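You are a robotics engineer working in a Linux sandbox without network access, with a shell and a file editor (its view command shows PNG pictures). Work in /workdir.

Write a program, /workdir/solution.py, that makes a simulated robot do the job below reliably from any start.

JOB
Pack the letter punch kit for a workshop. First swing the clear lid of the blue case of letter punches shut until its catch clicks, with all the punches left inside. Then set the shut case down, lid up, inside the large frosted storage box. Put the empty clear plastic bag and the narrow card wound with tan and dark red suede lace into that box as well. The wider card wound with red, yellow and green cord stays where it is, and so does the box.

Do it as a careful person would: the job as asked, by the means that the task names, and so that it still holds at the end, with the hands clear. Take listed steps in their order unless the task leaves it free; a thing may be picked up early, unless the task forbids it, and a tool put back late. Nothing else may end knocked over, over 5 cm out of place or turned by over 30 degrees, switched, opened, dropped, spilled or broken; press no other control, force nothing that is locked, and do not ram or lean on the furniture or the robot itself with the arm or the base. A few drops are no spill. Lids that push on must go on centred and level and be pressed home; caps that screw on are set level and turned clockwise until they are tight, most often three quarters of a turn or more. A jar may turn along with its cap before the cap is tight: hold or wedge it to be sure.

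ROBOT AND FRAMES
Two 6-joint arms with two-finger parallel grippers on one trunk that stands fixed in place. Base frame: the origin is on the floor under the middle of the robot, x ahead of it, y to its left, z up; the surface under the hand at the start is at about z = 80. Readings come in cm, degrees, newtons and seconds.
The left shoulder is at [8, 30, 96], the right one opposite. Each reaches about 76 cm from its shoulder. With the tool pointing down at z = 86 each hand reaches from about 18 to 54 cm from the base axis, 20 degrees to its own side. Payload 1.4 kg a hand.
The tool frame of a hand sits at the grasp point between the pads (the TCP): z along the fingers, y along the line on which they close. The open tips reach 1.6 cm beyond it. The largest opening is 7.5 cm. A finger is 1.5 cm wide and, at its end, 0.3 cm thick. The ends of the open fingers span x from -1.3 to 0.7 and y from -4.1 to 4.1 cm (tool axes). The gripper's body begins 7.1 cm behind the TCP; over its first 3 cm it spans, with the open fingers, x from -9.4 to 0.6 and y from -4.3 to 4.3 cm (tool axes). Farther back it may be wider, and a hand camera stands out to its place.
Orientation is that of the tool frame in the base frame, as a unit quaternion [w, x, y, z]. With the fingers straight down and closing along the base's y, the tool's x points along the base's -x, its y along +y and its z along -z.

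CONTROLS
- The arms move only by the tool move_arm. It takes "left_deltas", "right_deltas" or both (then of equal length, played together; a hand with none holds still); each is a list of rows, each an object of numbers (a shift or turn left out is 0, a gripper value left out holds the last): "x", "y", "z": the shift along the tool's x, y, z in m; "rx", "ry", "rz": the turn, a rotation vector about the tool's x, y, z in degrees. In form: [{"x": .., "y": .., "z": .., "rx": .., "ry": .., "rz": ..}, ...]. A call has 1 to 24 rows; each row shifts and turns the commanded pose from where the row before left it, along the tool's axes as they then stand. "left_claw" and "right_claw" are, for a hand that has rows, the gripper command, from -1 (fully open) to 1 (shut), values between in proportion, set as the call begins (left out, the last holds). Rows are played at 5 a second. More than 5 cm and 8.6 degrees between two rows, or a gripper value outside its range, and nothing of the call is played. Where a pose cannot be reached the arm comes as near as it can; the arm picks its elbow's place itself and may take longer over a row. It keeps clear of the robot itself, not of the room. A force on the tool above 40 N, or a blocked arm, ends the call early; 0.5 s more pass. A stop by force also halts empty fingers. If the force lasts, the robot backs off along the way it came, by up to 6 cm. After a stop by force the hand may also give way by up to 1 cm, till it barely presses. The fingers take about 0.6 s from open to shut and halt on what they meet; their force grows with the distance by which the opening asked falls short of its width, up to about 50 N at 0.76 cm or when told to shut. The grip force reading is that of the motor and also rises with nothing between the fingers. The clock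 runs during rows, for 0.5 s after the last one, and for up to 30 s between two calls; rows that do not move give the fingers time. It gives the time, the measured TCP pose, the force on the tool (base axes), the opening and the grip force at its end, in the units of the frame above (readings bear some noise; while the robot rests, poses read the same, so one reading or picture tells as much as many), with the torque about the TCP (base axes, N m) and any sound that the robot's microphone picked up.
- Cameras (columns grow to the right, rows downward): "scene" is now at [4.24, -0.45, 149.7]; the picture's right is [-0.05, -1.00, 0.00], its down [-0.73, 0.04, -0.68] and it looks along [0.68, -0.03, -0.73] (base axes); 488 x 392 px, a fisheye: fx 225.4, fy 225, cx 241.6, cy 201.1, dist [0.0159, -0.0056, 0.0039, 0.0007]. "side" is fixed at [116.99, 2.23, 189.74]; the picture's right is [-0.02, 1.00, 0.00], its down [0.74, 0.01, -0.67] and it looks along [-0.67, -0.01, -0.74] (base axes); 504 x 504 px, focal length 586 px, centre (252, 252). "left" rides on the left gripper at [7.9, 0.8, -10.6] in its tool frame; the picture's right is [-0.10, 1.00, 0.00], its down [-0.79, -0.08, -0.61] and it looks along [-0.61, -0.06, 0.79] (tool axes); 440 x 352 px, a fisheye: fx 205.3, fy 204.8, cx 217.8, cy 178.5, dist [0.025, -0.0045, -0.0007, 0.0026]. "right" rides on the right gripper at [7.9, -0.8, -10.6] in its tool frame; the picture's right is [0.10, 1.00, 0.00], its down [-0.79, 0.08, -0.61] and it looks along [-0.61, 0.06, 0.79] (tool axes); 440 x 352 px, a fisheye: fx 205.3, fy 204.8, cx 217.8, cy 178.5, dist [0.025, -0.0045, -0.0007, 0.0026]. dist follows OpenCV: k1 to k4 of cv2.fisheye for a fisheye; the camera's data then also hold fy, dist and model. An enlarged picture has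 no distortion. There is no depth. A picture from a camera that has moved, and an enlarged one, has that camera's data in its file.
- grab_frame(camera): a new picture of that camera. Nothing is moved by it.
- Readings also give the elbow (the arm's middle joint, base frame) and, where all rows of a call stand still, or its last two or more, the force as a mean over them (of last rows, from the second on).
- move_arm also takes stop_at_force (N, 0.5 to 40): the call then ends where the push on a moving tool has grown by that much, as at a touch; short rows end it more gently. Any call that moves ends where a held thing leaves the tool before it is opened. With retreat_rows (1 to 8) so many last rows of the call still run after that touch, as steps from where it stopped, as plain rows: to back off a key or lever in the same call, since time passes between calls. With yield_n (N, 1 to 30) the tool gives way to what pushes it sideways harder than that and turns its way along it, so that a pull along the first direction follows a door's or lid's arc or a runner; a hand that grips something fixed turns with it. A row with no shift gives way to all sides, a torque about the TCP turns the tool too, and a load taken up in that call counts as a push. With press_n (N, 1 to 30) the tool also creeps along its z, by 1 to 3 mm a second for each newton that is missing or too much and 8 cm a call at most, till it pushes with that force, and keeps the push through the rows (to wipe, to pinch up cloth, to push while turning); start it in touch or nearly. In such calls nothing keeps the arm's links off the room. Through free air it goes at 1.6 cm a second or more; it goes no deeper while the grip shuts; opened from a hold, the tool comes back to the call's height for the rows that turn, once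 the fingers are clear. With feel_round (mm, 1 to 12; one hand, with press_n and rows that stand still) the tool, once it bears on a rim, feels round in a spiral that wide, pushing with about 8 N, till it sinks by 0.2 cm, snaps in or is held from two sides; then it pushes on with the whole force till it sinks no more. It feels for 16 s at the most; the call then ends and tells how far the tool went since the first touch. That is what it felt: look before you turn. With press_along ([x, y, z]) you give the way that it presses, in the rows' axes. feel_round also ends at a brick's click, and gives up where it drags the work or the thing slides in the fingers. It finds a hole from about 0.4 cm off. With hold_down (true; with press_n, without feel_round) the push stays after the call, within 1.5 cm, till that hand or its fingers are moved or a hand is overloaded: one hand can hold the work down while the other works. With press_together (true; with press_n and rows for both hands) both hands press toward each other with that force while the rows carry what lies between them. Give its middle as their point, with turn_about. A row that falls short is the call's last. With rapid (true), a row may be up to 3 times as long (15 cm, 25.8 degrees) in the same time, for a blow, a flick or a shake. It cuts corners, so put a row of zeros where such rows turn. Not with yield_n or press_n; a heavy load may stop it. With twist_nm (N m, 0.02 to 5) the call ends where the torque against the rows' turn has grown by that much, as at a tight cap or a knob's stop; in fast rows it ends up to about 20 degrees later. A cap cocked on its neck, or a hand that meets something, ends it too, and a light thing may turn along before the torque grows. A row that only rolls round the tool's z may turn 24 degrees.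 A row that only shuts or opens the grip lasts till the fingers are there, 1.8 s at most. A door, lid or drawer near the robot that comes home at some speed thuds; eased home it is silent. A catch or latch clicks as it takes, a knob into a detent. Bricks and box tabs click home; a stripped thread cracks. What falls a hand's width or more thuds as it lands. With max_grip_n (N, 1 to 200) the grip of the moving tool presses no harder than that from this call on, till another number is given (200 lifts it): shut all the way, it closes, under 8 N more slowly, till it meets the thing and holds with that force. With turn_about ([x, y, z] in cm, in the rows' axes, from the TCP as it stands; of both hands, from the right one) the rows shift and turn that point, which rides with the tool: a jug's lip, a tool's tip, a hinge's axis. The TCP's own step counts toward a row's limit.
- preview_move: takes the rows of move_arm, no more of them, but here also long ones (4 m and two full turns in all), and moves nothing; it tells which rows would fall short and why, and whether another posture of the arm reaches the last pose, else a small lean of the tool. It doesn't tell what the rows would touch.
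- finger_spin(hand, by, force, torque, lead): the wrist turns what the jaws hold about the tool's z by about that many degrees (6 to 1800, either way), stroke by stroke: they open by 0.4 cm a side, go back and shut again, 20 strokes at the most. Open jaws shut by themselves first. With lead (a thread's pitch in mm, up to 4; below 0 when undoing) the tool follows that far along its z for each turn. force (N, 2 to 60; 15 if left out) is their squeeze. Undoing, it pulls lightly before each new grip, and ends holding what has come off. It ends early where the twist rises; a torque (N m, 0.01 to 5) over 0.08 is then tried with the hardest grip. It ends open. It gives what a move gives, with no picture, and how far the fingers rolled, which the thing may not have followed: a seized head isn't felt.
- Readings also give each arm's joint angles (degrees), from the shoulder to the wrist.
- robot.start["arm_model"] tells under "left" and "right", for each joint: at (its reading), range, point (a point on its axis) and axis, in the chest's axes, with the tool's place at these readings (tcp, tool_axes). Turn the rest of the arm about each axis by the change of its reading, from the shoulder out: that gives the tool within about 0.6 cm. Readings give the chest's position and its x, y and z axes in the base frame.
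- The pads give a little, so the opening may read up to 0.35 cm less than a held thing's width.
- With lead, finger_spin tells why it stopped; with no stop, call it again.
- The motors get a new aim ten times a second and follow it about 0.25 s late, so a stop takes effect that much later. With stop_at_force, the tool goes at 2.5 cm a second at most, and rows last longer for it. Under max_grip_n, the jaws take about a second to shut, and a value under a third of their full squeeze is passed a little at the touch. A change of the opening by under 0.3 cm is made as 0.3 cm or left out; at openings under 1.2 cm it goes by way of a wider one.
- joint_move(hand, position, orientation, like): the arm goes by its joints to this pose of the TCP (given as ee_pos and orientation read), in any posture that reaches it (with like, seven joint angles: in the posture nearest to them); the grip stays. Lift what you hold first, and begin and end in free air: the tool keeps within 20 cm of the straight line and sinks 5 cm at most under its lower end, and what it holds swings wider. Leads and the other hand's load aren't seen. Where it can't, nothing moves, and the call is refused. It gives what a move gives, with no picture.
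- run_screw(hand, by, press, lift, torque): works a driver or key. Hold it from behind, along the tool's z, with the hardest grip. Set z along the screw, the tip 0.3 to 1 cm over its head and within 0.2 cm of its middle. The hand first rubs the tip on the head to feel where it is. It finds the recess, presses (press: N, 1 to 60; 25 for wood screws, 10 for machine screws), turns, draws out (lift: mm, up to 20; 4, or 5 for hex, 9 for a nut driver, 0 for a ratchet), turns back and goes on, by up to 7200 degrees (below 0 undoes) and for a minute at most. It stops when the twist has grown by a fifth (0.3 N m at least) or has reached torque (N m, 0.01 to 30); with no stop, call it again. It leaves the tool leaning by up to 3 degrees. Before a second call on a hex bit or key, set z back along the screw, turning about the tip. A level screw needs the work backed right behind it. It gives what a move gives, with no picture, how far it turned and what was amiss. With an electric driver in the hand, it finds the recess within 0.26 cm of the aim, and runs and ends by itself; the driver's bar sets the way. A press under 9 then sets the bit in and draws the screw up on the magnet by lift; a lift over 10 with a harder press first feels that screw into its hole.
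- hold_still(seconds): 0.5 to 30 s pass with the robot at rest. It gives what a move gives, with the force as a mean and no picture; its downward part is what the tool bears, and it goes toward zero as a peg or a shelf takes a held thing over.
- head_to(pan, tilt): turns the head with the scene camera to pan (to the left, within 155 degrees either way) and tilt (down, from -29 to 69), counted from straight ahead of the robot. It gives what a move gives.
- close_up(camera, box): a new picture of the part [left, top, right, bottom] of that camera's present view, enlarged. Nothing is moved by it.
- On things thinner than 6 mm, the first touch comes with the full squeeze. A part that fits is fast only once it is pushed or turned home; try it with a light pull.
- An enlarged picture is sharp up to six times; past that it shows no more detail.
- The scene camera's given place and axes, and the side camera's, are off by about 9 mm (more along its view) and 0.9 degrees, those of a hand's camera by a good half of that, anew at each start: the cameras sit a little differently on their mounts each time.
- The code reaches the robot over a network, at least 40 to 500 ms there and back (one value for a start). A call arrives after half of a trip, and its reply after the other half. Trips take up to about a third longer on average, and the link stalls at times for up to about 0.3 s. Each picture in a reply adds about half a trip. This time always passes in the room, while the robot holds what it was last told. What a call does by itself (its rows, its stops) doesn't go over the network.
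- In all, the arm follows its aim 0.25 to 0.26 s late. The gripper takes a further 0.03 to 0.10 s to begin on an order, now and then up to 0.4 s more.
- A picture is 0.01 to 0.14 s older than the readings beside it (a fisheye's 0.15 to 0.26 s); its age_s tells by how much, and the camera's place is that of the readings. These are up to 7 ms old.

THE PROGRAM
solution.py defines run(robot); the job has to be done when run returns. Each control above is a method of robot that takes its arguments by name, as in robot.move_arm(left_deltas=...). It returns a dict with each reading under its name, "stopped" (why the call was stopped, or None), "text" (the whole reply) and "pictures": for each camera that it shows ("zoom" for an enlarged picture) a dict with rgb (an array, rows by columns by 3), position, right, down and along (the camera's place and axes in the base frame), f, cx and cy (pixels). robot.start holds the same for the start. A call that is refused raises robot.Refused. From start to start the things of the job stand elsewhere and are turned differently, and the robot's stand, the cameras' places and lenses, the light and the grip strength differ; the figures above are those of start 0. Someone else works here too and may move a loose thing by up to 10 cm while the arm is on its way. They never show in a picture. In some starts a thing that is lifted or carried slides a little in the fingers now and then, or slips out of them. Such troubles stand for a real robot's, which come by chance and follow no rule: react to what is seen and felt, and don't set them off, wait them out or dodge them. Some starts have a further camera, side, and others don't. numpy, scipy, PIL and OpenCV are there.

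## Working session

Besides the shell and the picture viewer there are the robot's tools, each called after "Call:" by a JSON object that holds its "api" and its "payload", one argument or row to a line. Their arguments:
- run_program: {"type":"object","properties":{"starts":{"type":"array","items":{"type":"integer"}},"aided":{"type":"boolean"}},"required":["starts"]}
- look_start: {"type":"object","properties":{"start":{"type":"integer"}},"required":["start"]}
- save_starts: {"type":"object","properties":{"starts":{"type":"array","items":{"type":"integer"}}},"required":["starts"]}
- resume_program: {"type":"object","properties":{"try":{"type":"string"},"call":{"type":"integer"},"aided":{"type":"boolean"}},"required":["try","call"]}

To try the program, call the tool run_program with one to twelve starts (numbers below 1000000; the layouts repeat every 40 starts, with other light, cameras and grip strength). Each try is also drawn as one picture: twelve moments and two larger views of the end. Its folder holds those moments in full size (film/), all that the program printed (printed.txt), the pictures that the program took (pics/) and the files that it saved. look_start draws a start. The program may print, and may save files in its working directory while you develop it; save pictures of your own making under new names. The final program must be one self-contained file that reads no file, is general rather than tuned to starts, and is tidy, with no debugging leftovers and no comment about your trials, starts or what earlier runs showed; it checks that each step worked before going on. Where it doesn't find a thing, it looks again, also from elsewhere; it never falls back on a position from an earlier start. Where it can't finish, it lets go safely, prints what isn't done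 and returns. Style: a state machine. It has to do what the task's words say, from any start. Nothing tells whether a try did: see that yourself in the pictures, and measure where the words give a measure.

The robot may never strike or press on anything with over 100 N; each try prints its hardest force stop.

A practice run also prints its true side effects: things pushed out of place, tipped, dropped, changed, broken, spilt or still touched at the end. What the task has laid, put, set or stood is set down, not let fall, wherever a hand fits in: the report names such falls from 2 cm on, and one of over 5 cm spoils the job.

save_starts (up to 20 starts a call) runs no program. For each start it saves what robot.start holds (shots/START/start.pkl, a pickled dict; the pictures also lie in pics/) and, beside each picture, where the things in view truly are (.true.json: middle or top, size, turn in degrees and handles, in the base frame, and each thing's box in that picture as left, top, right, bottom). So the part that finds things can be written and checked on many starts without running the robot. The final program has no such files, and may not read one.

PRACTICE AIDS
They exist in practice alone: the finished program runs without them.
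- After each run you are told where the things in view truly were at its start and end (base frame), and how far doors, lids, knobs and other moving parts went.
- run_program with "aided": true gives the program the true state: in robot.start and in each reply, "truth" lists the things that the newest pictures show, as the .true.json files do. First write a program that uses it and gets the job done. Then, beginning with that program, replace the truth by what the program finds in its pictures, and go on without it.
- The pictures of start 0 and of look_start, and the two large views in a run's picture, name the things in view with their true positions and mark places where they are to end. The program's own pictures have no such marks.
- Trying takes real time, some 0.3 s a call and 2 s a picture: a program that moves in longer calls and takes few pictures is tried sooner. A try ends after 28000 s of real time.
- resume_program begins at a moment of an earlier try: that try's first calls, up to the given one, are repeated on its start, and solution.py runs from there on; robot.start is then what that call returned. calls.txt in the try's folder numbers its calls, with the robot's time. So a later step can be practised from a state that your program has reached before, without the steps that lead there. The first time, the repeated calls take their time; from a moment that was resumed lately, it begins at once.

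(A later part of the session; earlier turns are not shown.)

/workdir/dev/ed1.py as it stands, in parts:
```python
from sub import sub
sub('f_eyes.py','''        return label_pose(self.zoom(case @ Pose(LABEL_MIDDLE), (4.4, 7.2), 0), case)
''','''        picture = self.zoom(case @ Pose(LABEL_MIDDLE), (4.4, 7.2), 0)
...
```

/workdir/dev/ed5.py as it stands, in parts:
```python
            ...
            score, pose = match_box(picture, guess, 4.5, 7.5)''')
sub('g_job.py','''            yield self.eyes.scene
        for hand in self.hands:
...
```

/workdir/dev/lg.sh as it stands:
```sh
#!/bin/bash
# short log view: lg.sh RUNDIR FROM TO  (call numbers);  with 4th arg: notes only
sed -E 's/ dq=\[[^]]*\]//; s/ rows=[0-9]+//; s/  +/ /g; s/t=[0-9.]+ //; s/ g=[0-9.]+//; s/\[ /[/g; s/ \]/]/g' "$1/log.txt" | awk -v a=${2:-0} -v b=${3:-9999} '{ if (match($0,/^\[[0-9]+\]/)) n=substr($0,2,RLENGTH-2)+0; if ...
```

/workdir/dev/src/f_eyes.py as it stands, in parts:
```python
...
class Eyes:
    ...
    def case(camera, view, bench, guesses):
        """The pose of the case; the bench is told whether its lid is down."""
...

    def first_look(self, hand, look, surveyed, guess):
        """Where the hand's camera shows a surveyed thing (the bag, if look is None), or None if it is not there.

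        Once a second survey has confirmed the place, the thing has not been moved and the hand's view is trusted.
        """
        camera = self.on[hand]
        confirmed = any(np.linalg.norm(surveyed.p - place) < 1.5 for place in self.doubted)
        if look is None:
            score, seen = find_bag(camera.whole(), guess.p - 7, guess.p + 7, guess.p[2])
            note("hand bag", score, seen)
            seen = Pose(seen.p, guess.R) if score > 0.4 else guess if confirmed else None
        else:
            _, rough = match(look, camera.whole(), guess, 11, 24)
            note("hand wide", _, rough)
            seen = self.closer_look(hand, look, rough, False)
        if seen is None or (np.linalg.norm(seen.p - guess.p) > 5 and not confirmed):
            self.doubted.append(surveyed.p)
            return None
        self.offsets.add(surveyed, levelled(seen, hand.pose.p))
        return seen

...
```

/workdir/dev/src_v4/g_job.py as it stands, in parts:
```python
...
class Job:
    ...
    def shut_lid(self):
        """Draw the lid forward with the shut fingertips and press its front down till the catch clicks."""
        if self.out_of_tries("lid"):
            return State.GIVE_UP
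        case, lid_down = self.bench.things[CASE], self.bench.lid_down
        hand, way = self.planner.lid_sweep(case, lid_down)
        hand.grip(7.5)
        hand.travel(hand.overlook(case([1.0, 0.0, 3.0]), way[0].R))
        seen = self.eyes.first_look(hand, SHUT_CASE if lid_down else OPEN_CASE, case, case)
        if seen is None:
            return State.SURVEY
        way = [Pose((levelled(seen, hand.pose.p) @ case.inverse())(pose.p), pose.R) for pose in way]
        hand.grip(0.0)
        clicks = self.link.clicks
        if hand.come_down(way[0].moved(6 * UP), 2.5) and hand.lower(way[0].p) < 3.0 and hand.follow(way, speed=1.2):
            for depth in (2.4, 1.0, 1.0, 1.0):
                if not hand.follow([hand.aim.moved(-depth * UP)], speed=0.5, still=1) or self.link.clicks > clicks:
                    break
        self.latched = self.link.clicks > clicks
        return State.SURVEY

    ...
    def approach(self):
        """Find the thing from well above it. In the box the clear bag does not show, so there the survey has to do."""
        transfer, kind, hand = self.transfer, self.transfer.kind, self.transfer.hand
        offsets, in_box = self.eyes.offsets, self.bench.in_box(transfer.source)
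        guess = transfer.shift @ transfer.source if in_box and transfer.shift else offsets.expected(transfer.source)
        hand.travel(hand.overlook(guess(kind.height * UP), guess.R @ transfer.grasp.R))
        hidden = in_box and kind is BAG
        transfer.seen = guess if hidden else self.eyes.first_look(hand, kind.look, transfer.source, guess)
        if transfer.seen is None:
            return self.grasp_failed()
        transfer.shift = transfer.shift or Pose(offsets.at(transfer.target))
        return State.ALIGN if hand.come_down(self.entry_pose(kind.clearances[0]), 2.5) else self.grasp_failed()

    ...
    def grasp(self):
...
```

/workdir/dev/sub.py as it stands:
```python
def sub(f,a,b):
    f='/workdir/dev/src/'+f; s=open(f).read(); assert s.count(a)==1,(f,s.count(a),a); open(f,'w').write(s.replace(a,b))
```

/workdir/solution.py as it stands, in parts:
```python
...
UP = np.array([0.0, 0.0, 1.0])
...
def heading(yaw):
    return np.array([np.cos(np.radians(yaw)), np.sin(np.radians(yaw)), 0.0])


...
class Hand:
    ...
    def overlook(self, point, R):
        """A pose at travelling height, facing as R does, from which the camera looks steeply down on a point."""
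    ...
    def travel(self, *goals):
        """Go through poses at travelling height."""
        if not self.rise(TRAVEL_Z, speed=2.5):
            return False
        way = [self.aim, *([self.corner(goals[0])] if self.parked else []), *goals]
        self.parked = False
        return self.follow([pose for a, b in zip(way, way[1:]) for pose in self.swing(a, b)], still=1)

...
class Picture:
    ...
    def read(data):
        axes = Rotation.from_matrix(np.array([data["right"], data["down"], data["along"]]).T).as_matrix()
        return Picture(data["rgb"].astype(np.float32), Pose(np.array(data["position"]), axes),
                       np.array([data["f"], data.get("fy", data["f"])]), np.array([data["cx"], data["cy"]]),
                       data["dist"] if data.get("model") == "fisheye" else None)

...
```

```bash
cd /workdir/dev; cat > ed2.py <<'E'
from sub import sub
sub('f_eyes.py','''    def first_look(self, hand, look, surveyed, guess):
''','''    def doubts(self, surveyed):
        return sum(np.linalg.norm(surveyed.p - place) < 1.5 for place in self.doubted)

    def sidestep(self, surveyed):
        """A shift of the viewpoint that is new after each look at this place that has failed."""
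        doubts = self.doubts(surveyed)
        return 2.5 * heading(100.0 * doubts) * (doubts > 0)

    def first_look(self, hand, look, surveyed, guess):
''')
sub('f_eyes.py','''        confirmed = any(np.linalg.norm(surveyed.p - place) < 1.5 for place in self.doubted)
''','''        confirmed = self.doubts(surveyed) > 0
''')
sub('g_job.py','''        hand.travel(hand.overlook(case([1.0, 0.0, 3.0]), way[0].R))
''','''        hand.travel(hand.overlook(case([1.0, 0.0, 3.0]) + self.eyes.sidestep(case), way[0].R))
''')
sub('g_job.py','''        hand.travel(hand.overlook(guess(kind.height * UP), guess.R @ transfer.grasp.R))
''','''        top = guess(kind.height * UP) + self.eyes.sidestep(transfer.source)
        hand.travel(hand.overlook(top, guess.R @ transfer.grasp.R))
''')
E
python3 ed2.py; ./build.sh dbg.py; cat build.sh; python3 -c "import ast;ast.parse(open('../solution.py').read())"
```

```text
#!/bin/bash
# no arguments: the final program (note() lines stripped); with dbg.py etc.: a logged practice build
if [ $# -eq 0 ]; then
  cat /workdir/dev/src/*.py | grep -vE '^\s*note\(' > /workdir/solution.py
else
  cat /workdir/dev/src/*.py "$@" > /workdir/solution.py
fi
python3 -m py_compile /workdir/solution.py
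```

Call:
{"api": "run_program", "payload": {
  "starts": [127,119,132,133,134,135,136,137,138,139,140,141],
  "aided": true
}}

```text
start 127: the program ran to its end; ended at 753 s after 350 calls; force stops 0; side effects: none; picture: runs/023_start127/film.png
truly, at the start (base frame, cm): punch case lid middle [49.1, 5.0, 85.7], turned to 105.0 degrees (shut 0.0, open 105.0); letter punch case middle [42.3, 5.0, 81.4], turned -90.0 degrees; frosted storage box top [37.7, -22.8, 80.3], turned -86.0 degrees; clear cord bag middle [42.5, 24.0, 81.2]; frosted storage box middle [37.7, -22.8, 85.2], turned -86.0 degrees; suede lace card middle [47.9, 49.5, 81.2], turned -175.0 degrees; letter punch middle [40.5, 12.5, 82.6], turned -90.0 degrees; letter punch middle [42.5, 12.5, 82.6], turned -90.0 degrees; letter punch middle [44.5, 12.5, 82.6], turned -90.0 degrees; letter punch middle [40.5, 11.0, 82.6], turned -90.0 degrees; letter punch middle [42.5, 11.0, 82.6], turned -90.0 degrees; letter punch middle [44.5, 11.0, 82.6], turned -90.0 degrees; letter punch middle [40.5, 9.5, 82.6], turned -90.0 degrees; letter punch middle [42.5, 9.5, 82.6], turned -90.0 degrees; letter punch middle [44.5, 9.5, 82.6], turned -90.0 degrees; letter punch middle [40.5, 8.0, 82.6], turned -90.0 degrees
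truly, at the end (base frame, cm): punch case lid middle [37.4, -16.9, 85.1], turned to -0.0 degrees (shut 0.0, open 105.0); letter punch case middle [37.6, -16.9, 81.8], turned 95.0 degrees; frosted storage box top [37.7, -22.8, 80.3], turned -86.0 degrees; clear cord bag middle [34.7, -32.3, 81.0]; frosted storage box middle [37.7, -22.8, 85.2], turned -86.0 degrees; suede lace card middle [38.6, -32.1, 81.7], turned 179.0 degrees; letter punch middle [36.0, -24.6, 83.0], turned 95.0 degrees
truly, parts that move: punch case lid turns from 0 (shut) to 105 (open) degrees: 105 at the start, -0 to 105 on the way, -0 at the end; coil winder crank turns from 0 (shut) to 360 (open) degrees: 0 at the start, 0 to 0 on the way, 0 at the end; copper wire reel turns from 0 (shut) to 360 (open) degrees: 0 at the start, 0 to 0 on the way, 0 at the end; spray bottle trigger turns from 0 (shut) to 20 (open) degrees: -0 at the start, -0 to -0 on the way, -0 at the end; ultrasonic cleaner lid turns from 0 (shut) to 98 (open) degrees: -0 at the start, -0 to -0 on the way, -0 at the end; ultrasonic cleaner start key slides from 0 (shut) to 2 (open) mm: -0 at the start, -0 to -0 on the way, -0 at the end
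The kit is packed.

start 119: the program ran to its end; ended at 742 s after 357 calls; force stops 0; side effects: none; picture: runs/023_start119/film.png
truly, at the start (base frame, cm): punch case lid middle [49.1, 5.0, 85.7], turned to 105.0 degrees (shut 0.0, open 105.0); letter punch case middle [42.3, 5.0, 81.4], turned -90.0 degrees; frosted storage box top [39.8, -25.3, 80.3], turned -88.0 degrees; clear cord bag middle [42.5, 24.0, 81.2]; frosted storage box middle [39.8, -25.3, 85.2], turned -88.0 degrees; suede lace card middle [37.9, 48.1, 81.2], turned -123.0 degrees; letter punch middle [40.5, 12.5, 82.6], turned -90.0 degrees; letter punch middle [42.5, 12.5, 82.6], turned -90.0 degrees; letter punch middle [44.5, 12.5, 82.6], turned -90.0 degrees; letter punch middle [40.5, 11.0, 82.6], turned -90.0 degrees; letter punch middle [42.5, 11.0, 82.6], turned -90.0 degrees; letter punch middle [44.5, 11.0, 82.6], turned -90.0 degrees; letter punch middle [40.5, 9.5, 82.6], turned -90.0 degrees; letter punch middle [42.5, 9.5, 82.6], turned -90.0 degrees; letter punch middle [44.5, 9.5, 82.6], turned -90.0 degrees; letter punch middle [40.5, 8.0, 82.6], turned -90.0 degrees
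truly, at the end (base frame, cm): punch case lid middle [40.3, -31.2, 85.1], turned to -0.0 degrees (shut 0.0, open 105.0); letter punch case middle [40.5, -31.2, 81.8], turned 92.0 degrees; frosted storage box top [39.7, -25.7, 80.3], turned -88.0 degrees; clear cord bag middle [43.8, -16.0, 81.4]; frosted storage box middle [39.7, -25.7, 85.2], turned -88.0 degrees; suede lace card middle [39.5, -16.3, 81.7], turned -1.0 degrees; letter punch middle [38.6, -38.8, 83.0], turned 92.0 degrees; letter punch middle [38.4, -37.3, 83.0], turned 92.0 degrees; letter punch middle [38.4, -35.8, 83.0], turned 92.0 degrees; letter punch middle [38.3, -34.3, 83.0], turned 92.0 degrees; letter punch middle [40.5, -38.7, 83.0], turned 92.0 degrees; letter punch middle [38.3, -32.8, 83.0], turned 92.0 degrees; letter punch middle [40.4, -35.7, 83.0], turned 92.0 degrees; letter punch middle [38.2, -31.3, 83.0], turned 92.0 degrees; letter punch middle [40.4, -34.2, 83.0], turned 92.0 degrees; letter punch middle [42.5, -38.7, 83.0], turned 92.0 degrees
truly, parts that move: punch case lid turns from 0 (shut) to 105 (open) degrees: 105 at the start, -0 to 105 on the way, -0 at the end; coil winder crank turns from 0 (shut) to 360 (open) degrees: 0 at the start, 0 to 0 on the way, 0 at the end; copper wire reel turns from 0 (shut) to 360 (open) degrees: 0 at the start, 0 to 0 on the way, 0 at the end; spray bottle trigger turns from 0 (shut) to 20 (open) degrees: -0 at the start, -0 to -0 on the way, -0 at the end
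The kit is packed.

start 132: the program ran to its end; ended at 459 s after 248 calls; force stops 0; side effects: none; picture: runs/023_start132/film.png
truly, at the start (base frame, cm): punch case lid middle [49.1, 0.0, 85.7], turned to 105.0 degrees (shut 0.0, open 105.0); letter punch case middle [42.3, 0.0, 81.4], turned -90.0 degrees; frosted storage box top [39.7, -29.2, 80.3], turned 88.0 degrees; clear cord bag middle [42.5, 19.0, 81.2]; frosted storage box middle [39.7, -29.2, 85.2], turned 88.0 degrees; suede lace card middle [47.8, 36.0, 81.2], turned -115.0 degrees; letter punch middle [40.5, 7.5, 82.6], turned -90.0 degrees; letter punch middle [42.5, 7.5, 82.6], turned -90.0 degrees; letter punch middle [40.5, -7.5, 82.6], turned -90.0 degrees; letter punch middle [42.5, -7.5, 82.6], turned -90.0 degrees; letter punch middle [44.5, 7.5, 82.6], turned -90.0 degrees; letter punch middle [44.5, -7.5, 82.6], turned -90.0 degrees; letter punch middle [40.5, 6.0, 82.6], turned -90.0 degrees; letter punch middle [42.5, 6.0, 82.6], turned -90.0 degrees; letter punch middle [40.5, -6.0, 82.6], turned -90.0 degrees; letter punch middle [42.5, -6.0, 82.6], turned -90.0 degrees
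truly, at the end (base frame, cm): punch case lid middle [40.5, -22.5, 85.1], turned to -0.0 degrees (shut 0.0, open 105.0); letter punch case middle [40.7, -22.4, 81.8], turned 88.0 degrees; frosted storage box top [39.7, -29.2, 80.3], turned 88.0 degrees; clear cord bag middle [41.1, -37.9, 80.8]; frosted storage box middle [39.7, -29.2, 85.2], turned 88.0 degrees; suede lace card middle [41.1, -37.8, 81.9], turned 176.0 degrees; letter punch middle [38.2, -29.8, 83.0], turned 88.0 degrees; letter punch middle [38.3, -28.3, 83.0], turned 88.0 degrees
truly, parts that move: punch case lid turns from 0 (shut) to 105 (open) degrees: 105 at the start, -0 to 105 on the way, -0 at the end; spray bottle trigger turns from 0 (shut) to 20 (open) degrees: -0 at the start, -0 to -0 on the way, -0 at the end; ultrasonic cleaner start key slides from 0 (shut) to 2 (open) mm: -0 at the start, -0 to -0 on the way, -0 at the end
The kit is packed.

start 133: the program ran to its end; ended at 633 s after 308 calls; force stops 0; side effects: none; picture: runs/023_start133/film.png
truly, at the start (base frame, cm): punch case lid middle [44.1, 10.0, 85.7], turned to 105.0 degrees (shut 0.0, open 105.0); letter punch case middle [37.3, 10.0, 81.4], turned -90.0 degrees; frosted storage box top [37.5, -20.0, 80.3], turned -90.0 degrees; clear cord bag middle [37.5, 29.0, 81.2]; frosted storage box middle [37.5, -20.0, 85.2], turned -90.0 degrees; suede lace card middle [28.5, 49.0, 81.2], turned 155.0 degrees; letter punch middle [39.5, 17.5, 82.6], turned -90.0 degrees; letter punch middle [37.5, 17.5, 82.6], turned -90.0 degrees; letter punch middle [35.5, 17.5, 82.6], turned -90.0 degrees; letter punch middle [39.5, 16.0, 82.6], turned -90.0 degrees; letter punch middle [37.5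, 16.0, 82.6], turned -90.0 degrees; letter punch middle [35.5, 16.0, 82.6], turned -90.0 degrees; letter punch middle [39.5, 14.5, 82.6], turned -90.0 degrees; letter punch middle [37.5, 14.5, 82.6], turned -90.0 degrees; letter punch middle [35.5, 14.5, 82.6], turned -90.0 degrees; letter punch middle [39.5, 13.0, 82.6], turned -90.0 degrees
truly, at the end (base frame, cm): punch case lid middle [37.9, -26.5, 85.1], turned to -0.0 degrees (shut 0.0, open 105.0); letter punch case middle [37.7, -26.5, 81.8], turned -90.0 degrees; frosted storage box top [37.5, -20.0, 80.3], turned -90.0 degrees; clear cord bag middle [37.4, -11.7, 80.7]; frosted storage box middle [37.5, -20.0, 85.2], turned -90.0 degrees; suede lace card middle [37.3, -11.1, 81.9], turned -3.0 degrees; letter punch middle [35.9, -34.0, 83.0], turned -90.0 degrees; letter punch middle [35.9, -32.6, 83.0], turned -90.0 degrees; letter punch middle [35.9, -31.0, 83.0], turned -90.0 degrees; letter punch middle [38.0, -34.1, 83.0], turned -90.0 degrees; letter punch middle [37.9, -32.5, 83.0], turned -90.0 degrees; letter punch middle [35.9, -29.5, 83.0], turned -90.0 degrees; letter punch middle [37.9, -31.0, 83.0], turned -90.0 degrees; letter punch middle [40.0, -34.1, 83.0], turned -90.0 degrees; letter punch middle [35.9, -28.0, 83.0], turned -90.0 degrees
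truly, parts that move: punch case lid turns from 0 (shut) to 105 (open) degrees: 105 at the start, -0 to 105 on the way, -0 at the end; coil winder crank turns from 0 (shut) to 360 (open) degrees: 0 at the start, 0 to 0 on the way, 0 at the end; copper wire reel turns from 0 (shut) to 360 (open) degrees: 0 at the start, 0 to 0 on the way, 0 at the end
The kit is packed.

start 134: the program ran to its end; ended at 599 s after 302 calls; force stops 0; side effects: none; picture: runs/023_start134/film.png
truly, at the start (base frame, cm): punch case lid middle [49.1, 10.0, 85.7], turned to 105.0 degrees (shut 0.0, open 105.0); letter punch case middle [42.3, 10.0, 81.4], turned -90.0 degrees; frosted storage box top [39.9, -19.5, 80.3], turned 119.0 degrees; clear cord bag middle [42.5, 29.0, 81.2]; frosted storage box middle [39.9, -19.5, 85.2], turned 119.0 degrees; suede lace card middle [35.1, 55.6, 81.2], turned 104.0 degrees; letter punch middle [40.5, 17.5, 82.6], turned -90.0 degrees; letter punch middle [42.5, 17.5, 82.6], turned -90.0 degrees; letter punch middle [44.5, 17.5, 82.6], turned -90.0 degrees; letter punch middle [40.5, 16.0, 82.6], turned -90.0 degrees; letter punch middle [42.5, 16.0, 82.6], turned -90.0 degrees; letter punch middle [44.5, 16.0, 82.6], turned -90.0 degrees; letter punch middle [40.5, 14.5, 82.6], turned -90.0 degrees; letter punch middle [42.5, 14.5, 82.6], turned -90.0 degrees; letter punch middle [44.5, 14.5, 82.6], turned -90.0 degrees; letter punch middle [40.5, 13.0, 82.6], turned -90.0 degrees
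truly, at the end (base frame, cm): punch case lid middle [37.2, -14.7, 85.1], turned to -0.0 degrees (shut 0.0, open 105.0); letter punch case middle [37.3, -14.6, 81.8], turned 119.0 degrees; frosted storage box top [39.9, -19.5, 80.3], turned 119.0 degrees; clear cord bag middle [42.4, -28.5, 80.8]; frosted storage box middle [39.9, -19.5, 85.2], turned 119.0 degrees; suede lace card middle [43.4, -28.1, 82.0], turned -154.0 degrees
truly, parts that move: punch case lid turns from 0 (shut) to 105 (open) degrees: 105 at the start, -0 to 105 on the way, -0 at the end; coil winder crank turns from 0 (shut) to 360 (open) degrees: 0 at the start, 0 to 0 on the way, 0 at the end; copper wire reel turns from 0 (shut) to 360 (open) degrees: 0 at the start, 0 to 0 on the way, 0 at the end; spray bottle trigger turns from 0 (shut) to 20 (open) degrees: -0 at the start, -0 to -0 on the way, -0 at the end
The kit is packed.

start 135: the program ran to its end; ended at 1657 s after 1102 calls; force stops 0; side effects: none; picture: runs/023_start135/film.png
truly, at the start (base frame, cm): punch case lid middle [44.1, 0.0, 85.7], turned to 105.0 degrees (shut 0.0, open 105.0); letter punch case middle [37.3, 0.0, 81.4], turned -90.0 degrees; frosted storage box top [37.5, -30.0, 80.3], turned -90.0 degrees; clear cord bag middle [37.5, 19.0, 81.2]; frosted storage box middle [37.5, -30.0, 85.2], turned -90.0 degrees; suede lace card middle [37.6, 36.9, 81.2], turned -47.0 degrees; letter punch middle [39.5, -7.5, 82.6], turned -90.0 degrees; letter punch middle [37.5, -7.5, 82.6], turned -90.0 degrees; letter punch middle [39.5, 7.5, 82.6], turned -90.0 degrees; letter punch middle [35.5, -7.5, 82.6], turned -90.0 degrees; letter punch middle [37.5, 7.5, 82.6], turned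 -90.0 degrees; letter punch middle [35.5, 7.5, 82.6], turned -90.0 degrees; letter punch middle [39.5, -6.0, 82.6], turned -90.0 degrees; letter punch middle [37.5, -6.0, 82.6], turned -90.0 degrees; letter punch middle [39.5, 6.0, 82.6], turned -90.0 degrees; letter punch middle [35.5, -6.0, 82.6], turned -90.0 degrees
truly, at the end (base frame, cm): punch case lid middle [37.7, -23.3, 85.1], turned to -0.0 degrees (shut 0.0, open 105.0); letter punch case middle [37.9, -23.2, 81.8], turned 90.0 degrees; frosted storage box top [37.5, -30.0, 80.3], turned -90.0 degrees; clear cord bag middle [37.0, -38.8, 82.2]; frosted storage box middle [37.5, -30.0, 85.2], turned -90.0 degrees; suede lace card middle [33.9, 2.6, 81.2], turned -95.0 degrees
truly, parts that move: punch case lid turns from 0 (shut) to 105 (open) degrees: 105 at the start, -0 to 105 on the way, -0 at the end; spray bottle trigger turns from 0 (shut) to 20 (open) degrees: -0 at the start, -0 to -0 on the way, -0 at the end; coil winder crank turns from 0 (shut) to 360 (open) degrees: 0 at the start, 0 to 0 on the way, 0 at the end; copper wire reel turns from 0 (shut) to 360 (open) degrees: 0 at the start, 0 to 0 on the way, 0 at the end
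The card could not be moved.
Not done: the card was not seen in the box

start 136: the program ran to its end; ended at 579 s after 302 calls; force stops 0; side effects: none; picture: runs/023_start136/film.png
truly, at the start (base frame, cm): punch case lid middle [49.1, 5.0, 85.7], turned to 105.0 degrees (shut 0.0, open 105.0); letter punch case middle [42.3, 5.0, 81.4], turned -90.0 degrees; frosted storage box top [38.0, -22.7, 80.3], turned 92.0 degrees; clear cord bag middle [42.5, 24.0, 81.2]; frosted storage box middle [38.0, -22.7, 85.2], turned 92.0 degrees; suede lace card middle [50.4, 46.6, 81.2], turned -74.0 degrees; letter punch middle [40.5, 12.5, 82.6], turned -90.0 degrees; letter punch middle [42.5, 12.5, 82.6], turned -90.0 degrees; letter punch middle [44.5, 12.5, 82.6], turned -90.0 degrees; letter punch middle [40.5, 11.0, 82.6], turned -90.0 degrees; letter punch middle [42.5, 11.0, 82.6], turned -90.0 degrees; letter punch middle [44.5, 11.0, 82.6], turned -90.0 degrees; letter punch middle [40.5, 9.5, 82.6], turned -90.0 degrees; letter punch middle [42.5, 9.5, 82.6], turned -90.0 degrees; letter punch middle [44.5, 9.5, 82.6], turned -90.0 degrees; letter punch middle [40.5, 8.0, 82.6], turned -90.0 degrees
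truly, at the end (base frame, cm): punch case lid middle [36.5, -17.3, 85.1], turned to -0.0 degrees (shut 0.0, open 105.0); letter punch case middle [36.7, -17.3, 81.8], turned 91.0 degrees; frosted storage box top [38.0, -22.7, 80.3], turned 91.0 degrees; clear cord bag middle [39.6, -31.7, 80.8]; frosted storage box middle [38.0, -22.7, 85.2], turned 91.0 degrees; suede lace card middle [39.6, -32.1, 81.8], turned -178.0 degrees; letter punch middle [34.6, -24.9, 83.0], turned 91.0 degrees; letter punch middle [34.6, -23.4, 83.0], turned 91.0 degrees
truly, parts that move: punch case lid turns from 0 (shut) to 105 (open) degrees: 105 at the start, -0 to 105 on the way, -0 at the end; coil winder crank turns from 0 (shut) to 360 (open) degrees: 0 at the start, 0 to 0 on the way, 0 at the end; spray bottle trigger turns from 0 (shut) to 20 (open) degrees: -0 at the start, -0 to -0 on the way, -0 at the end; ultrasonic cleaner lid turns from 0 (shut) to 98 (open) degrees: -0 at the start, -0 to -0 on the way, -0 at the end
The kit is packed.

start 137: the program ran to its end; ended at 745 s after 360 calls; force stops 0; side effects: none; picture: runs/023_start137/film.png
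truly, at the start (base frame, cm): punch case lid middle [54.1, 0.0, 85.7], turned to 105.0 degrees (shut 0.0, open 105.0); letter punch case middle [47.3, 0.0, 81.4], turned -90.0 degrees; frosted storage box top [44.9, -30.1, 80.3], turned -90.0 degrees; clear cord bag middle [47.5, 19.0, 81.2]; frosted storage box middle [44.9, -30.1, 85.2], turned -90.0 degrees; suede lace card middle [39.2, 44.2, 81.2], turned 96.0 degrees; letter punch middle [45.5, -7.5, 82.6], turned -90.0 degrees; letter punch middle [45.5, 7.5, 82.6], turned -90.0 degrees; letter punch middle [47.5, -7.5, 82.6], turned -90.0 degrees; letter punch middle [47.5, 7.5, 82.6], turned -90.0 degrees; letter punch middle [49.5, -7.5, 82.6], turned -90.0 degrees; letter punch middle [49.5, 7.5, 82.6], turned -90.0 degrees; letter punch middle [45.5, -6.0, 82.6], turned -90.0 degrees; letter punch middle [45.5, 6.0, 82.6], turned -90.0 degrees; letter punch middle [47.5, -6.0, 82.6], turned -90.0 degrees; letter punch middle [47.5, 6.0, 82.6], turned -90.0 degrees
truly, at the end (base frame, cm): punch case lid middle [45.3, -36.3, 85.1], turned to -0.0 degrees (shut 0.0, open 105.0); letter punch case middle [45.1, -36.3, 81.8], turned -90.0 degrees; frosted storage box top [44.9, -30.1, 80.3], turned -90.0 degrees; clear cord bag middle [45.3, -21.9, 80.8]; frosted storage box middle [44.9, -30.1, 85.2], turned -90.0 degrees; suede lace card middle [44.3, -20.9, 81.8], turned -4.0 degrees; letter punch middle [43.4, -43.9, 83.0], turned -90.0 degrees; letter punch middle [43.3, -42.4, 83.0], turned -90.0 degrees; letter punch middle [43.3, -40.9, 83.0], turned -90.0 degrees
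truly, parts that move: punch case lid turns from 0 (shut) to 105 (open) degrees: 105 at the start, -0 to 105 on the way, -0 at the end; coil winder crank turns from 0 (shut) to 360 (open) degrees: 0 at the start, 0 to 0 on the way, 0 at the end; copper wire reel turns from 0 (shut) to 360 (open) degrees: 0 at the start, 0 to 0 on the way, 0 at the end; spray bottle trigger turns from 0 (shut) to 20 (open) degrees: -0 at the start, -0 to -0 on the way, -0 at the end
The kit is packed.

start 138: the program ran to its end; ended at 464 s after 224 calls; force stops 0; side effects: none; picture: runs/023_start138/film.png
truly, at the start (base frame, cm): punch case lid middle [44.1, 0.0, 85.7], turned to 105.0 degrees (shut 0.0, open 105.0); letter punch case middle [37.3, 0.0, 81.4], turned -90.0 degrees; frosted storage box top [39.9, -30.1, 80.3], turned -90.0 degrees; clear cord bag middle [37.5, 19.0, 81.2]; frosted storage box middle [39.9, -30.1, 85.2], turned -90.0 degrees; suede lace card middle [46.3, 36.8, 81.2], turned 76.0 degrees; letter punch middle [39.5, -7.5, 82.6], turned -90.0 degrees; letter punch middle [37.5, -7.5, 82.6], turned -90.0 degrees; letter punch middle [39.5, 7.5, 82.6], turned -90.0 degrees; letter punch middle [37.5, 7.5, 82.6], turned -90.0 degrees; letter punch middle [35.5, -7.5, 82.6], turned -90.0 degrees; letter punch middle [35.5, 7.5, 82.6], turned -90.0 degrees; copper ring middle [57.2, 44.5, 80.7], turned -90.0 degrees; letter punch middle [39.5, -6.0, 82.6], turned -90.0 degrees; letter punch middle [37.5, -6.0, 82.6], turned -90.0 degrees; letter punch middle [39.5, 6.0, 82.6], turned -90.0 degrees
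truly, at the end (base frame, cm): punch case lid middle [40.0, -23.3, 85.1], turned to -0.0 degrees (shut 0.0, open 105.0); letter punch case middle [40.2, -23.3, 81.8], turned 90.0 degrees; frosted storage box top [39.9, -30.1, 80.3], turned -90.0 degrees; clear cord bag middle [37.6, -38.8, 80.9]; frosted storage box middle [39.9, -30.1, 85.2], turned -90.0 degrees; suede lace card middle [39.9, -38.9, 81.9], turned 171.0 degrees; letter punch middle [37.9, -30.8, 83.0], turned 90.0 degrees
truly, parts that move: punch case lid turns from 0 (shut) to 105 (open) degrees: 105 at the start, -0 to 105 on the way, -0 at the end; spray bottle trigger turns from 0 (shut) to 20 (open) degrees: -0 at the start, -0 to -0 on the way, -0 at the end
The kit is packed.

start 139: the program ran to its end; ended at 518 s after 260 calls; force stops 0; side effects: none; picture: runs/023_start139/film.png
truly, at the start (base frame, cm): punch case lid middle [49.1, 5.0, 85.7], turned to 105.0 degrees (shut 0.0, open 105.0); letter punch case middle [42.3, 5.0, 81.4], turned -90.0 degrees; frosted storage box top [39.5, -32.8, 80.3], turned -106.0 degrees; clear cord bag middle [42.5, 24.0, 81.2]; frosted storage box middle [39.5, -32.8, 85.2], turned -106.0 degrees; suede lace card middle [40.9, 52.4, 81.2], turned -171.0 degrees; letter punch middle [40.5, 12.5, 82.6], turned -90.0 degrees; letter punch middle [42.5, 12.5, 82.6], turned -90.0 degrees; letter punch middle [44.5, 12.5, 82.6], turned -90.0 degrees; letter punch middle [40.5, 11.0, 82.6], turned -90.0 degrees; letter punch middle [42.5, 11.0, 82.6], turned -90.0 degrees; letter punch middle [44.5, 11.0, 82.6], turned -90.0 degrees; letter punch middle [40.5, 9.5, 82.6], turned -90.0 degrees; letter punch middle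 [42.5, 9.5, 82.6], turned -90.0 degrees; letter punch middle [44.5, 9.5, 82.6], turned -90.0 degrees; letter punch middle [40.5, 8.0, 82.6], turned -90.0 degrees
truly, at the end (base frame, cm): punch case lid middle [41.9, -27.2, 85.1], turned to -0.0 degrees (shut 0.0, open 105.0); letter punch case middle [41.7, -27.2, 81.8], turned -106.0 degrees; frosted storage box top [39.5, -32.8, 80.3], turned -106.0 degrees; clear cord bag middle [38.4, -43.6, 81.0]; frosted storage box middle [39.5, -32.8, 85.2], turned -106.0 degrees; suede lace card middle [37.2, -41.1, 81.7], turned 155.0 degrees; letter punch middle [37.9, -34.0, 83.0], turned -106.0 degrees; letter punch middle [38.3, -32.5, 83.0], turned -106.0 degrees; letter punch middle [39.9, -34.5, 83.0], turned -106.0 degrees; letter punch middle [38.8, -31.1, 83.0], turned -106.0 degrees; letter punch middle [40.3, -33.1, 83.0], turned -106.0 degrees; letter punch middle [41.8, -35.1, 83.0], turned -106.0 degrees; letter punch middle [39.2, -29.6, 83.0], turned -106.0 degrees; letter punch middle [40.7, -31.6, 83.0], turned -106.0 degrees; letter punch middle [42.2, -33.6, 83.0], turned -106.0 degrees
truly, parts that move: punch case lid turns from 0 (shut) to 105 (open) degrees: 105 at the start, -0 to 105 on the way, -0 at the end; coil winder crank turns from 0 (shut) to 360 (open) degrees: 0 at the start, 0 to 0 on the way, 0 at the end; copper wire reel turns from 0 (shut) to 360 (open) degrees: 0 at the start, 0 to 0 on the way, 0 at the end; spray bottle trigger turns from 0 (shut) to 20 (open) degrees: -0 at the start, -0 to -0 on the way, -0 at the end; ultrasonic cleaner start key slides from 0 (shut) to 2 (open) mm: -0 at the start, -0 to -0 on the way, -0 at the end
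The kit is packed.

start 140: the program ran to its end; ended at 476 s after 234 calls; force stops 0; side effects: none; picture: runs/023_start140/film.png
truly, at the start (base frame, cm): punch case lid middle [54.1, -10.0, 85.7], turned to 105.0 degrees (shut 0.0, open 105.0); letter punch case middle [47.3, -10.0, 81.4], turned -90.0 degrees; frosted storage box top [45.4, -47.5, 80.3], turned 74.0 degrees; clear cord bag middle [47.5, 9.0, 81.2]; frosted storage box middle [45.4, -47.5, 85.2], turned 74.0 degrees; suede lace card middle [40.9, 33.6, 81.2], turned -180.0 degrees; letter punch middle [45.5, -17.5, 82.6], turned -90.0 degrees; letter punch middle [45.5, -16.0, 82.6], turned -90.0 degrees; letter punch middle [47.5, -17.5, 82.6], turned -90.0 degrees; letter punch middle [45.5, -14.5, 82.6], turned -90.0 degrees; letter punch middle [47.5, -16.0, 82.6], turned -90.0 degrees; letter punch middle [45.5, -13.0, 82.6], turned -90.0 degrees; letter punch middle [49.5, -17.5, 82.6], turned -90.0 degrees; letter punch middle [47.5, -14.5, 82.6], turned -90.0 degrees; letter punch middle [49.5, -16.0, 82.6], turned -90.0 degrees; letter punch middle [45.5, -11.5, 82.6], turned -90.0 degrees
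truly, at the end (base frame, cm): punch case lid middle [47.4, -41.6, 85.1], turned to -0.0 degrees (shut 0.0, open 105.0); letter punch case middle [47.3, -41.6, 81.8], turned -106.0 degrees; frosted storage box top [45.4, -47.5, 80.3], turned 74.0 degrees; clear cord bag middle [42.6, -56.2, 80.8]; frosted storage box middle [45.4, -47.5, 85.2], turned 74.0 degrees; suede lace card middle [42.5, -55.7, 81.8], turned 161.0 degrees; letter punch middle [43.4, -48.3, 83.0], turned -106.0 degrees; letter punch middle [43.8, -46.9, 83.0], turned -106.0 degrees; letter punch middle [44.2, -45.4, 83.0], turned -106.0 degrees
truly, parts that move: punch case lid turns from 0 (shut) to 105 (open) degrees: 105 at the start, -0 to 105 on the way, -0 at the end; coil winder crank turns from 0 (shut) to 360 (open) degrees: 0 at the start, 0 to 0 on the way, 0 at the end; copper wire reel turns from 0 (shut) to 360 (open) degrees: 0 at the start, 0 to 0 on the way, 0 at the end; spray bottle trigger turns from 0 (shut) to 20 (open) degrees: -0 at the start, -0 to -0 on the way, -0 at the end; ultrasonic cleaner start key slides from 0 (shut) to 2 (open) mm: -0 at the start, -0 to -0 on the way, -0 at the end
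The kit is packed.

start 141: the program ran to its end; ended at 734 s after 378 calls; force stops 0; side effects: none; picture: runs/023_start141/film.png
truly, at the start (base frame, cm): punch case lid middle [54.1, 5.0, 85.7], turned to 105.0 degrees (shut 0.0, open 105.0); letter punch case middle [47.3, 5.0, 81.4], turned -90.0 degrees; frosted storage box top [49.3, -28.9, 80.3], turned -101.0 degrees; clear cord bag middle [47.5, 24.0, 81.2]; frosted storage box middle [49.3, -28.9, 85.2], turned -101.0 degrees; suede lace card middle [42.5, 35.2, 81.2], turned -88.0 degrees; letter punch middle [45.5, 12.5, 82.6], turned -90.0 degrees; letter punch middle [47.5, 12.5, 82.6], turned -90.0 degrees; letter punch middle [45.5, 11.0, 82.6], turned -90.0 degrees; letter punch middle [49.5, 12.5, 82.6], turned -90.0 degrees; letter punch middle [47.5, 11.0, 82.6], turned -90.0 degrees; letter punch middle [45.5, 9.5, 82.6], turned -90.0 degrees; letter punch middle [49.5, 11.0, 82.6], turned -90.0 degrees; letter punch middle [47.5, 9.5, 82.6], turned -90.0 degrees; letter punch middle [45.5, 8.0, 82.6], turned -90.0 degrees; letter punch middle [49.5, 9.5, 82.6], turned -90.0 degrees
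truly, at the end (base frame, cm): punch case lid middle [47.7, -36.2, 85.1], turned to -0.0 degrees (shut 0.0, open 105.0); letter punch case middle [47.9, -36.2, 81.8], turned 79.0 degrees; frosted storage box top [49.2, -29.4, 80.3], turned -100.0 degrees; clear cord bag middle [53.7, -20.1, 81.1]; frosted storage box middle [49.2, -29.4, 85.2], turned -100.0 degrees; suede lace card middle [52.3, -22.4, 81.8], turned -17.0 degrees; letter punch middle [44.3, -43.1, 83.0], turned 79.0 degrees
truly, parts that move: punch case lid turns from 0 (shut) to 105 (open) degrees: 105 at the start, -0 to 105 on the way, -0 at the end; coil winder crank turns from 0 (shut) to 360 (open) degrees: 0 at the start, 0 to 0 on the way, 0 at the end; copper wire reel turns from 0 (shut) to 360 (open) degrees: 0 at the start, 0 to 0 on the way, 0 at the end
The kit is packed.
```

```bash
cd /workdir; W=150 dev/lg.sh runs/023_start135 150 2000 n | grep -vE 'hand label|> case|> box 0|> bag|> film|== SURVEY' | cut -c1-150 | head -120
```

```text
 > grasped [-0.01 -0.27 2.05]
== LIFT
== CARRY
[156] TRUTH BAG [[38.6, -38.7, 100.4], 104.1]
 > box moved 0.85 0.85 <35.84 -31.95 81.88 y-0.1>
== SET_DOWN
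 > set down [0.11 -0.03 0.11]
== RELEASE
[167] TRUTH BAG [[37.0, -38.8, 82.2], 85.7]
 > card 0.75 <36.88 34.03 80.00 y-45.3>
 > plan card -0.33 1.17
== APPROACH card left src [36.9 34. 80.] -45 tgt [34. 0. 80.] -90 table tilt 15
 > hand wide 0.75 <36.73 36.19 80.00 y-43.7>
 > hand card 0.75 <36.73 36.30 80.00 y-44.0>
== ALIGN
 > hand card 0.70 <37.07 36.50 79.29 y-44.4>
 > align 4.20 -0.34 [0.3 -0.18 -3.69] [-0.1 0.56 -0.4]
 > hand card 0.69 <37.50 36.84 78.78 y-45.0>
 > align 1.60 -0.22 [0.47 0.17 -0.42] [0. -0.02 -0.92]
== GRASP
 > grasped [-0.34 -1.04 2.52]
== LIFT
== CARRY
== SET_DOWN
 > set down [0.02 -0.04 -0.34]
== RELEASE
[205] TRUTH CARD [[34.1, 2.5, 81.2], -93.0, 0]
 > card 0.75 <33.20 -0.14 80.00 y-91.1>
 > plan card 1.58 1.58
== SIGHT_BOX
 > hand box 0.59 <37.69 -30.29 78.29 y1.8>
== APPROACH card right src [33.2 -0.1 80.] -91 tgt [36.8 -41.4 80.3] 179 box tilt 25
 > hand wide 0.74 <32.92 2.70 80.00 y-89.0>
 > hand card 0.74 <32.98 2.76 80.00 y-88.9>
== ALIGN
 > hand card 0.69 <33.73 2.50 79.02 y-88.6>
 > align 4.20 -0.03 [0.52 -0.02 -4.21] [-0.75 0.17 0.56]
 > hand card 0.66 <34.21 2.48 78.57 y-88.2>
 > align 1.60 -0.03 [0.41 -0.02 -0.5] [-0.23 0.18 0.68]
== GRASP
== ALIGN
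 > hand card 0.70 <34.26 2.44 78.48 y-88.4>
 > align 4.20 0.60 [0.35 0.61 -2.33] [1.47 -0.49 0.23]
 > hand card 0.69 <34.35 2.51 78.42 y-88.1>
 > align 1.60 -0.27 [-0.17 -0.28 -1.46] [-1.14 1. 0.62]
== GRASP
== ALIGN
 > hand card 0.70 <34.35 2.49 78.45 y-88.8>
 > align 4.20 0.23 [0.27 0.24 -2.29] [0.12 0.18 -0.43]
 > hand card 0.69 <34.38 2.51 78.43 y-88.4>
 > align 1.60 -0.33 [-0.25 -0.34 -1.36] [-0.88 0.75 0.21]
== GRASP
== ALIGN
 > hand card 0.71 <34.31 2.49 78.46 y-88.4>
 > align 4.20 0.64 [0.16 0.65 -2.42] [0.43 0.08 0.16]
 > hand card 0.69 <34.37 2.60 78.38 y-87.8>
 > align 1.60 -0.24 [-0.21 -0.25 -1.42] [-1.42 0.63 0.61]
== GRASP
== ALIGN
 > hand card 0.70 <34.35 2.48 78.45 y-88.6>
 > align 4.20 -0.08 [0.34 -0.07 -2.35] [0.01 -0.18 -0.23]
 > hand card 0.69 <34.39 2.52 78.42 y-88.5>
 > align 1.60 -0.52 [-0.12 -0.53 -1.43] [-1.72 0.88 0.23]
== GRASP
== ALIGN
[274] TRUTH CARD [[34.0, 2.3, 81.2], -94.0, 0]
 > hand card 0.71 <34.24 2.37 78.43 y-88.8>
 > align 4.20 0.76 [0.35 0.76 -2.4] [-0.29 -0.04 -0.19]
 > hand card 0.69 <34.19 2.51 78.40 y-88.7>
 > align 1.60 -0.01 [-0.12 -0.01 -1.04] [-0.95 0.42 0.28]
== GRASP
== RECOVER
 > card 0.75 <33.15 -0.28 80.00 y-91.3>
 > plan card 1.58 1.58
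== SIGHT_BOX
 > hand box 0.59 <38.31 -30.40 78.91 y1.4>
== APPROACH card right src [33.1 -0.3 80.] -91 tgt [36.8 -41.4 80.3] 179 box tilt 25
 > hand wide 0.74 <32.82 2.57 80.00 y-89.6>
 > hand card 0.74 <32.87 2.63 80.00 y-89.3>
== ALIGN
 > hand card 0.69 <33.66 2.39 79.05 y-88.8>
 > align 4.20 -0.10 [0.67 -0.09 -4.48] [-1. 0.28 0.34]
 > hand card 0.65 <34.13 2.38 78.57 y-88.5>
 > align 1.60 -0.14 [0.61 -0.12 -0.38] [0.33 0.07 0.48]
== GRASP
== ALIGN
 > hand card 0.71 <34.18 2.28 78.52 y-88.9>
 > align 4.20 0.54 [0.37 0.55 -2.7] [1.6 -0.86 0.26]
 > hand card 0.69 <34.31 2.40 78.42 y-88.4>
 > align 1.60 -0.37 [-0.2 -0.37 -1.47] [-1.23 1.11 0.76]
== GRASP
== ALIGN
 > hand card 0.71 <34.25 2.32 78.48 y-88.8>
 > align 4.20 0.25 [0.25 0.26 -2.66] [0.24 0.43 0.08]
 > hand card 0.69 <34.34 2.35 78.42 y-88.8>
 > align 1.60 -0.39 [-0.17 -0.39 -1.41] [-1.31 0.75 0.16]
== GRASP
== ALIGN
 > hand card 0.71 <34.20 2.33 78.45 y-89.0>
 > align 4.20 0.86 [0.24 0.86 -2.81] [0.02 0.07 -0.16]
 > hand card 0.69 <34.21 2.50 78.41 y-88.3>
 > align 1.60 -0.03 [-0.34 -0.04 -1.27] [-1.15 0.64 0.49]
== GRASP
== ALIGN
 > hand card 0.70 <34.21 2.34 78.49 y-88.6>
 > align 4.20 -0.19 [0.45 -0.18 -2.75] [0.07 0.07 0.06]
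 > hand card 0.69 <34.31 2.36 78.44 y-88.7>
 > align 1.60 -0.54 [-0.1 -0.55 -1.4] [-1.43 1. 0.33]
== GRASP
== ALIGN
 > hand card 0.71 <34.23 2.27 78.46 y-88.9>
 > align 4.20 0.61 [0.24 0.61 -2.79] [-0.06 -0.04 -0.2]
 > hand card 0.69 <34.24 2.33 78.43 y-88.8>
 > align 1.60 -0.29 [-0.37 -0.3 -1.36] [-1.06 0.76 0.11]
== GRASP
== RECOVER
 > card 0.75 <33.12 -0.34 80.00 y-91.4>
 > plan card 1.54 1.54
== SIGHT_BOX
 > hand box 0.59 <37.80 -29.77 78.39 y1.9>
```

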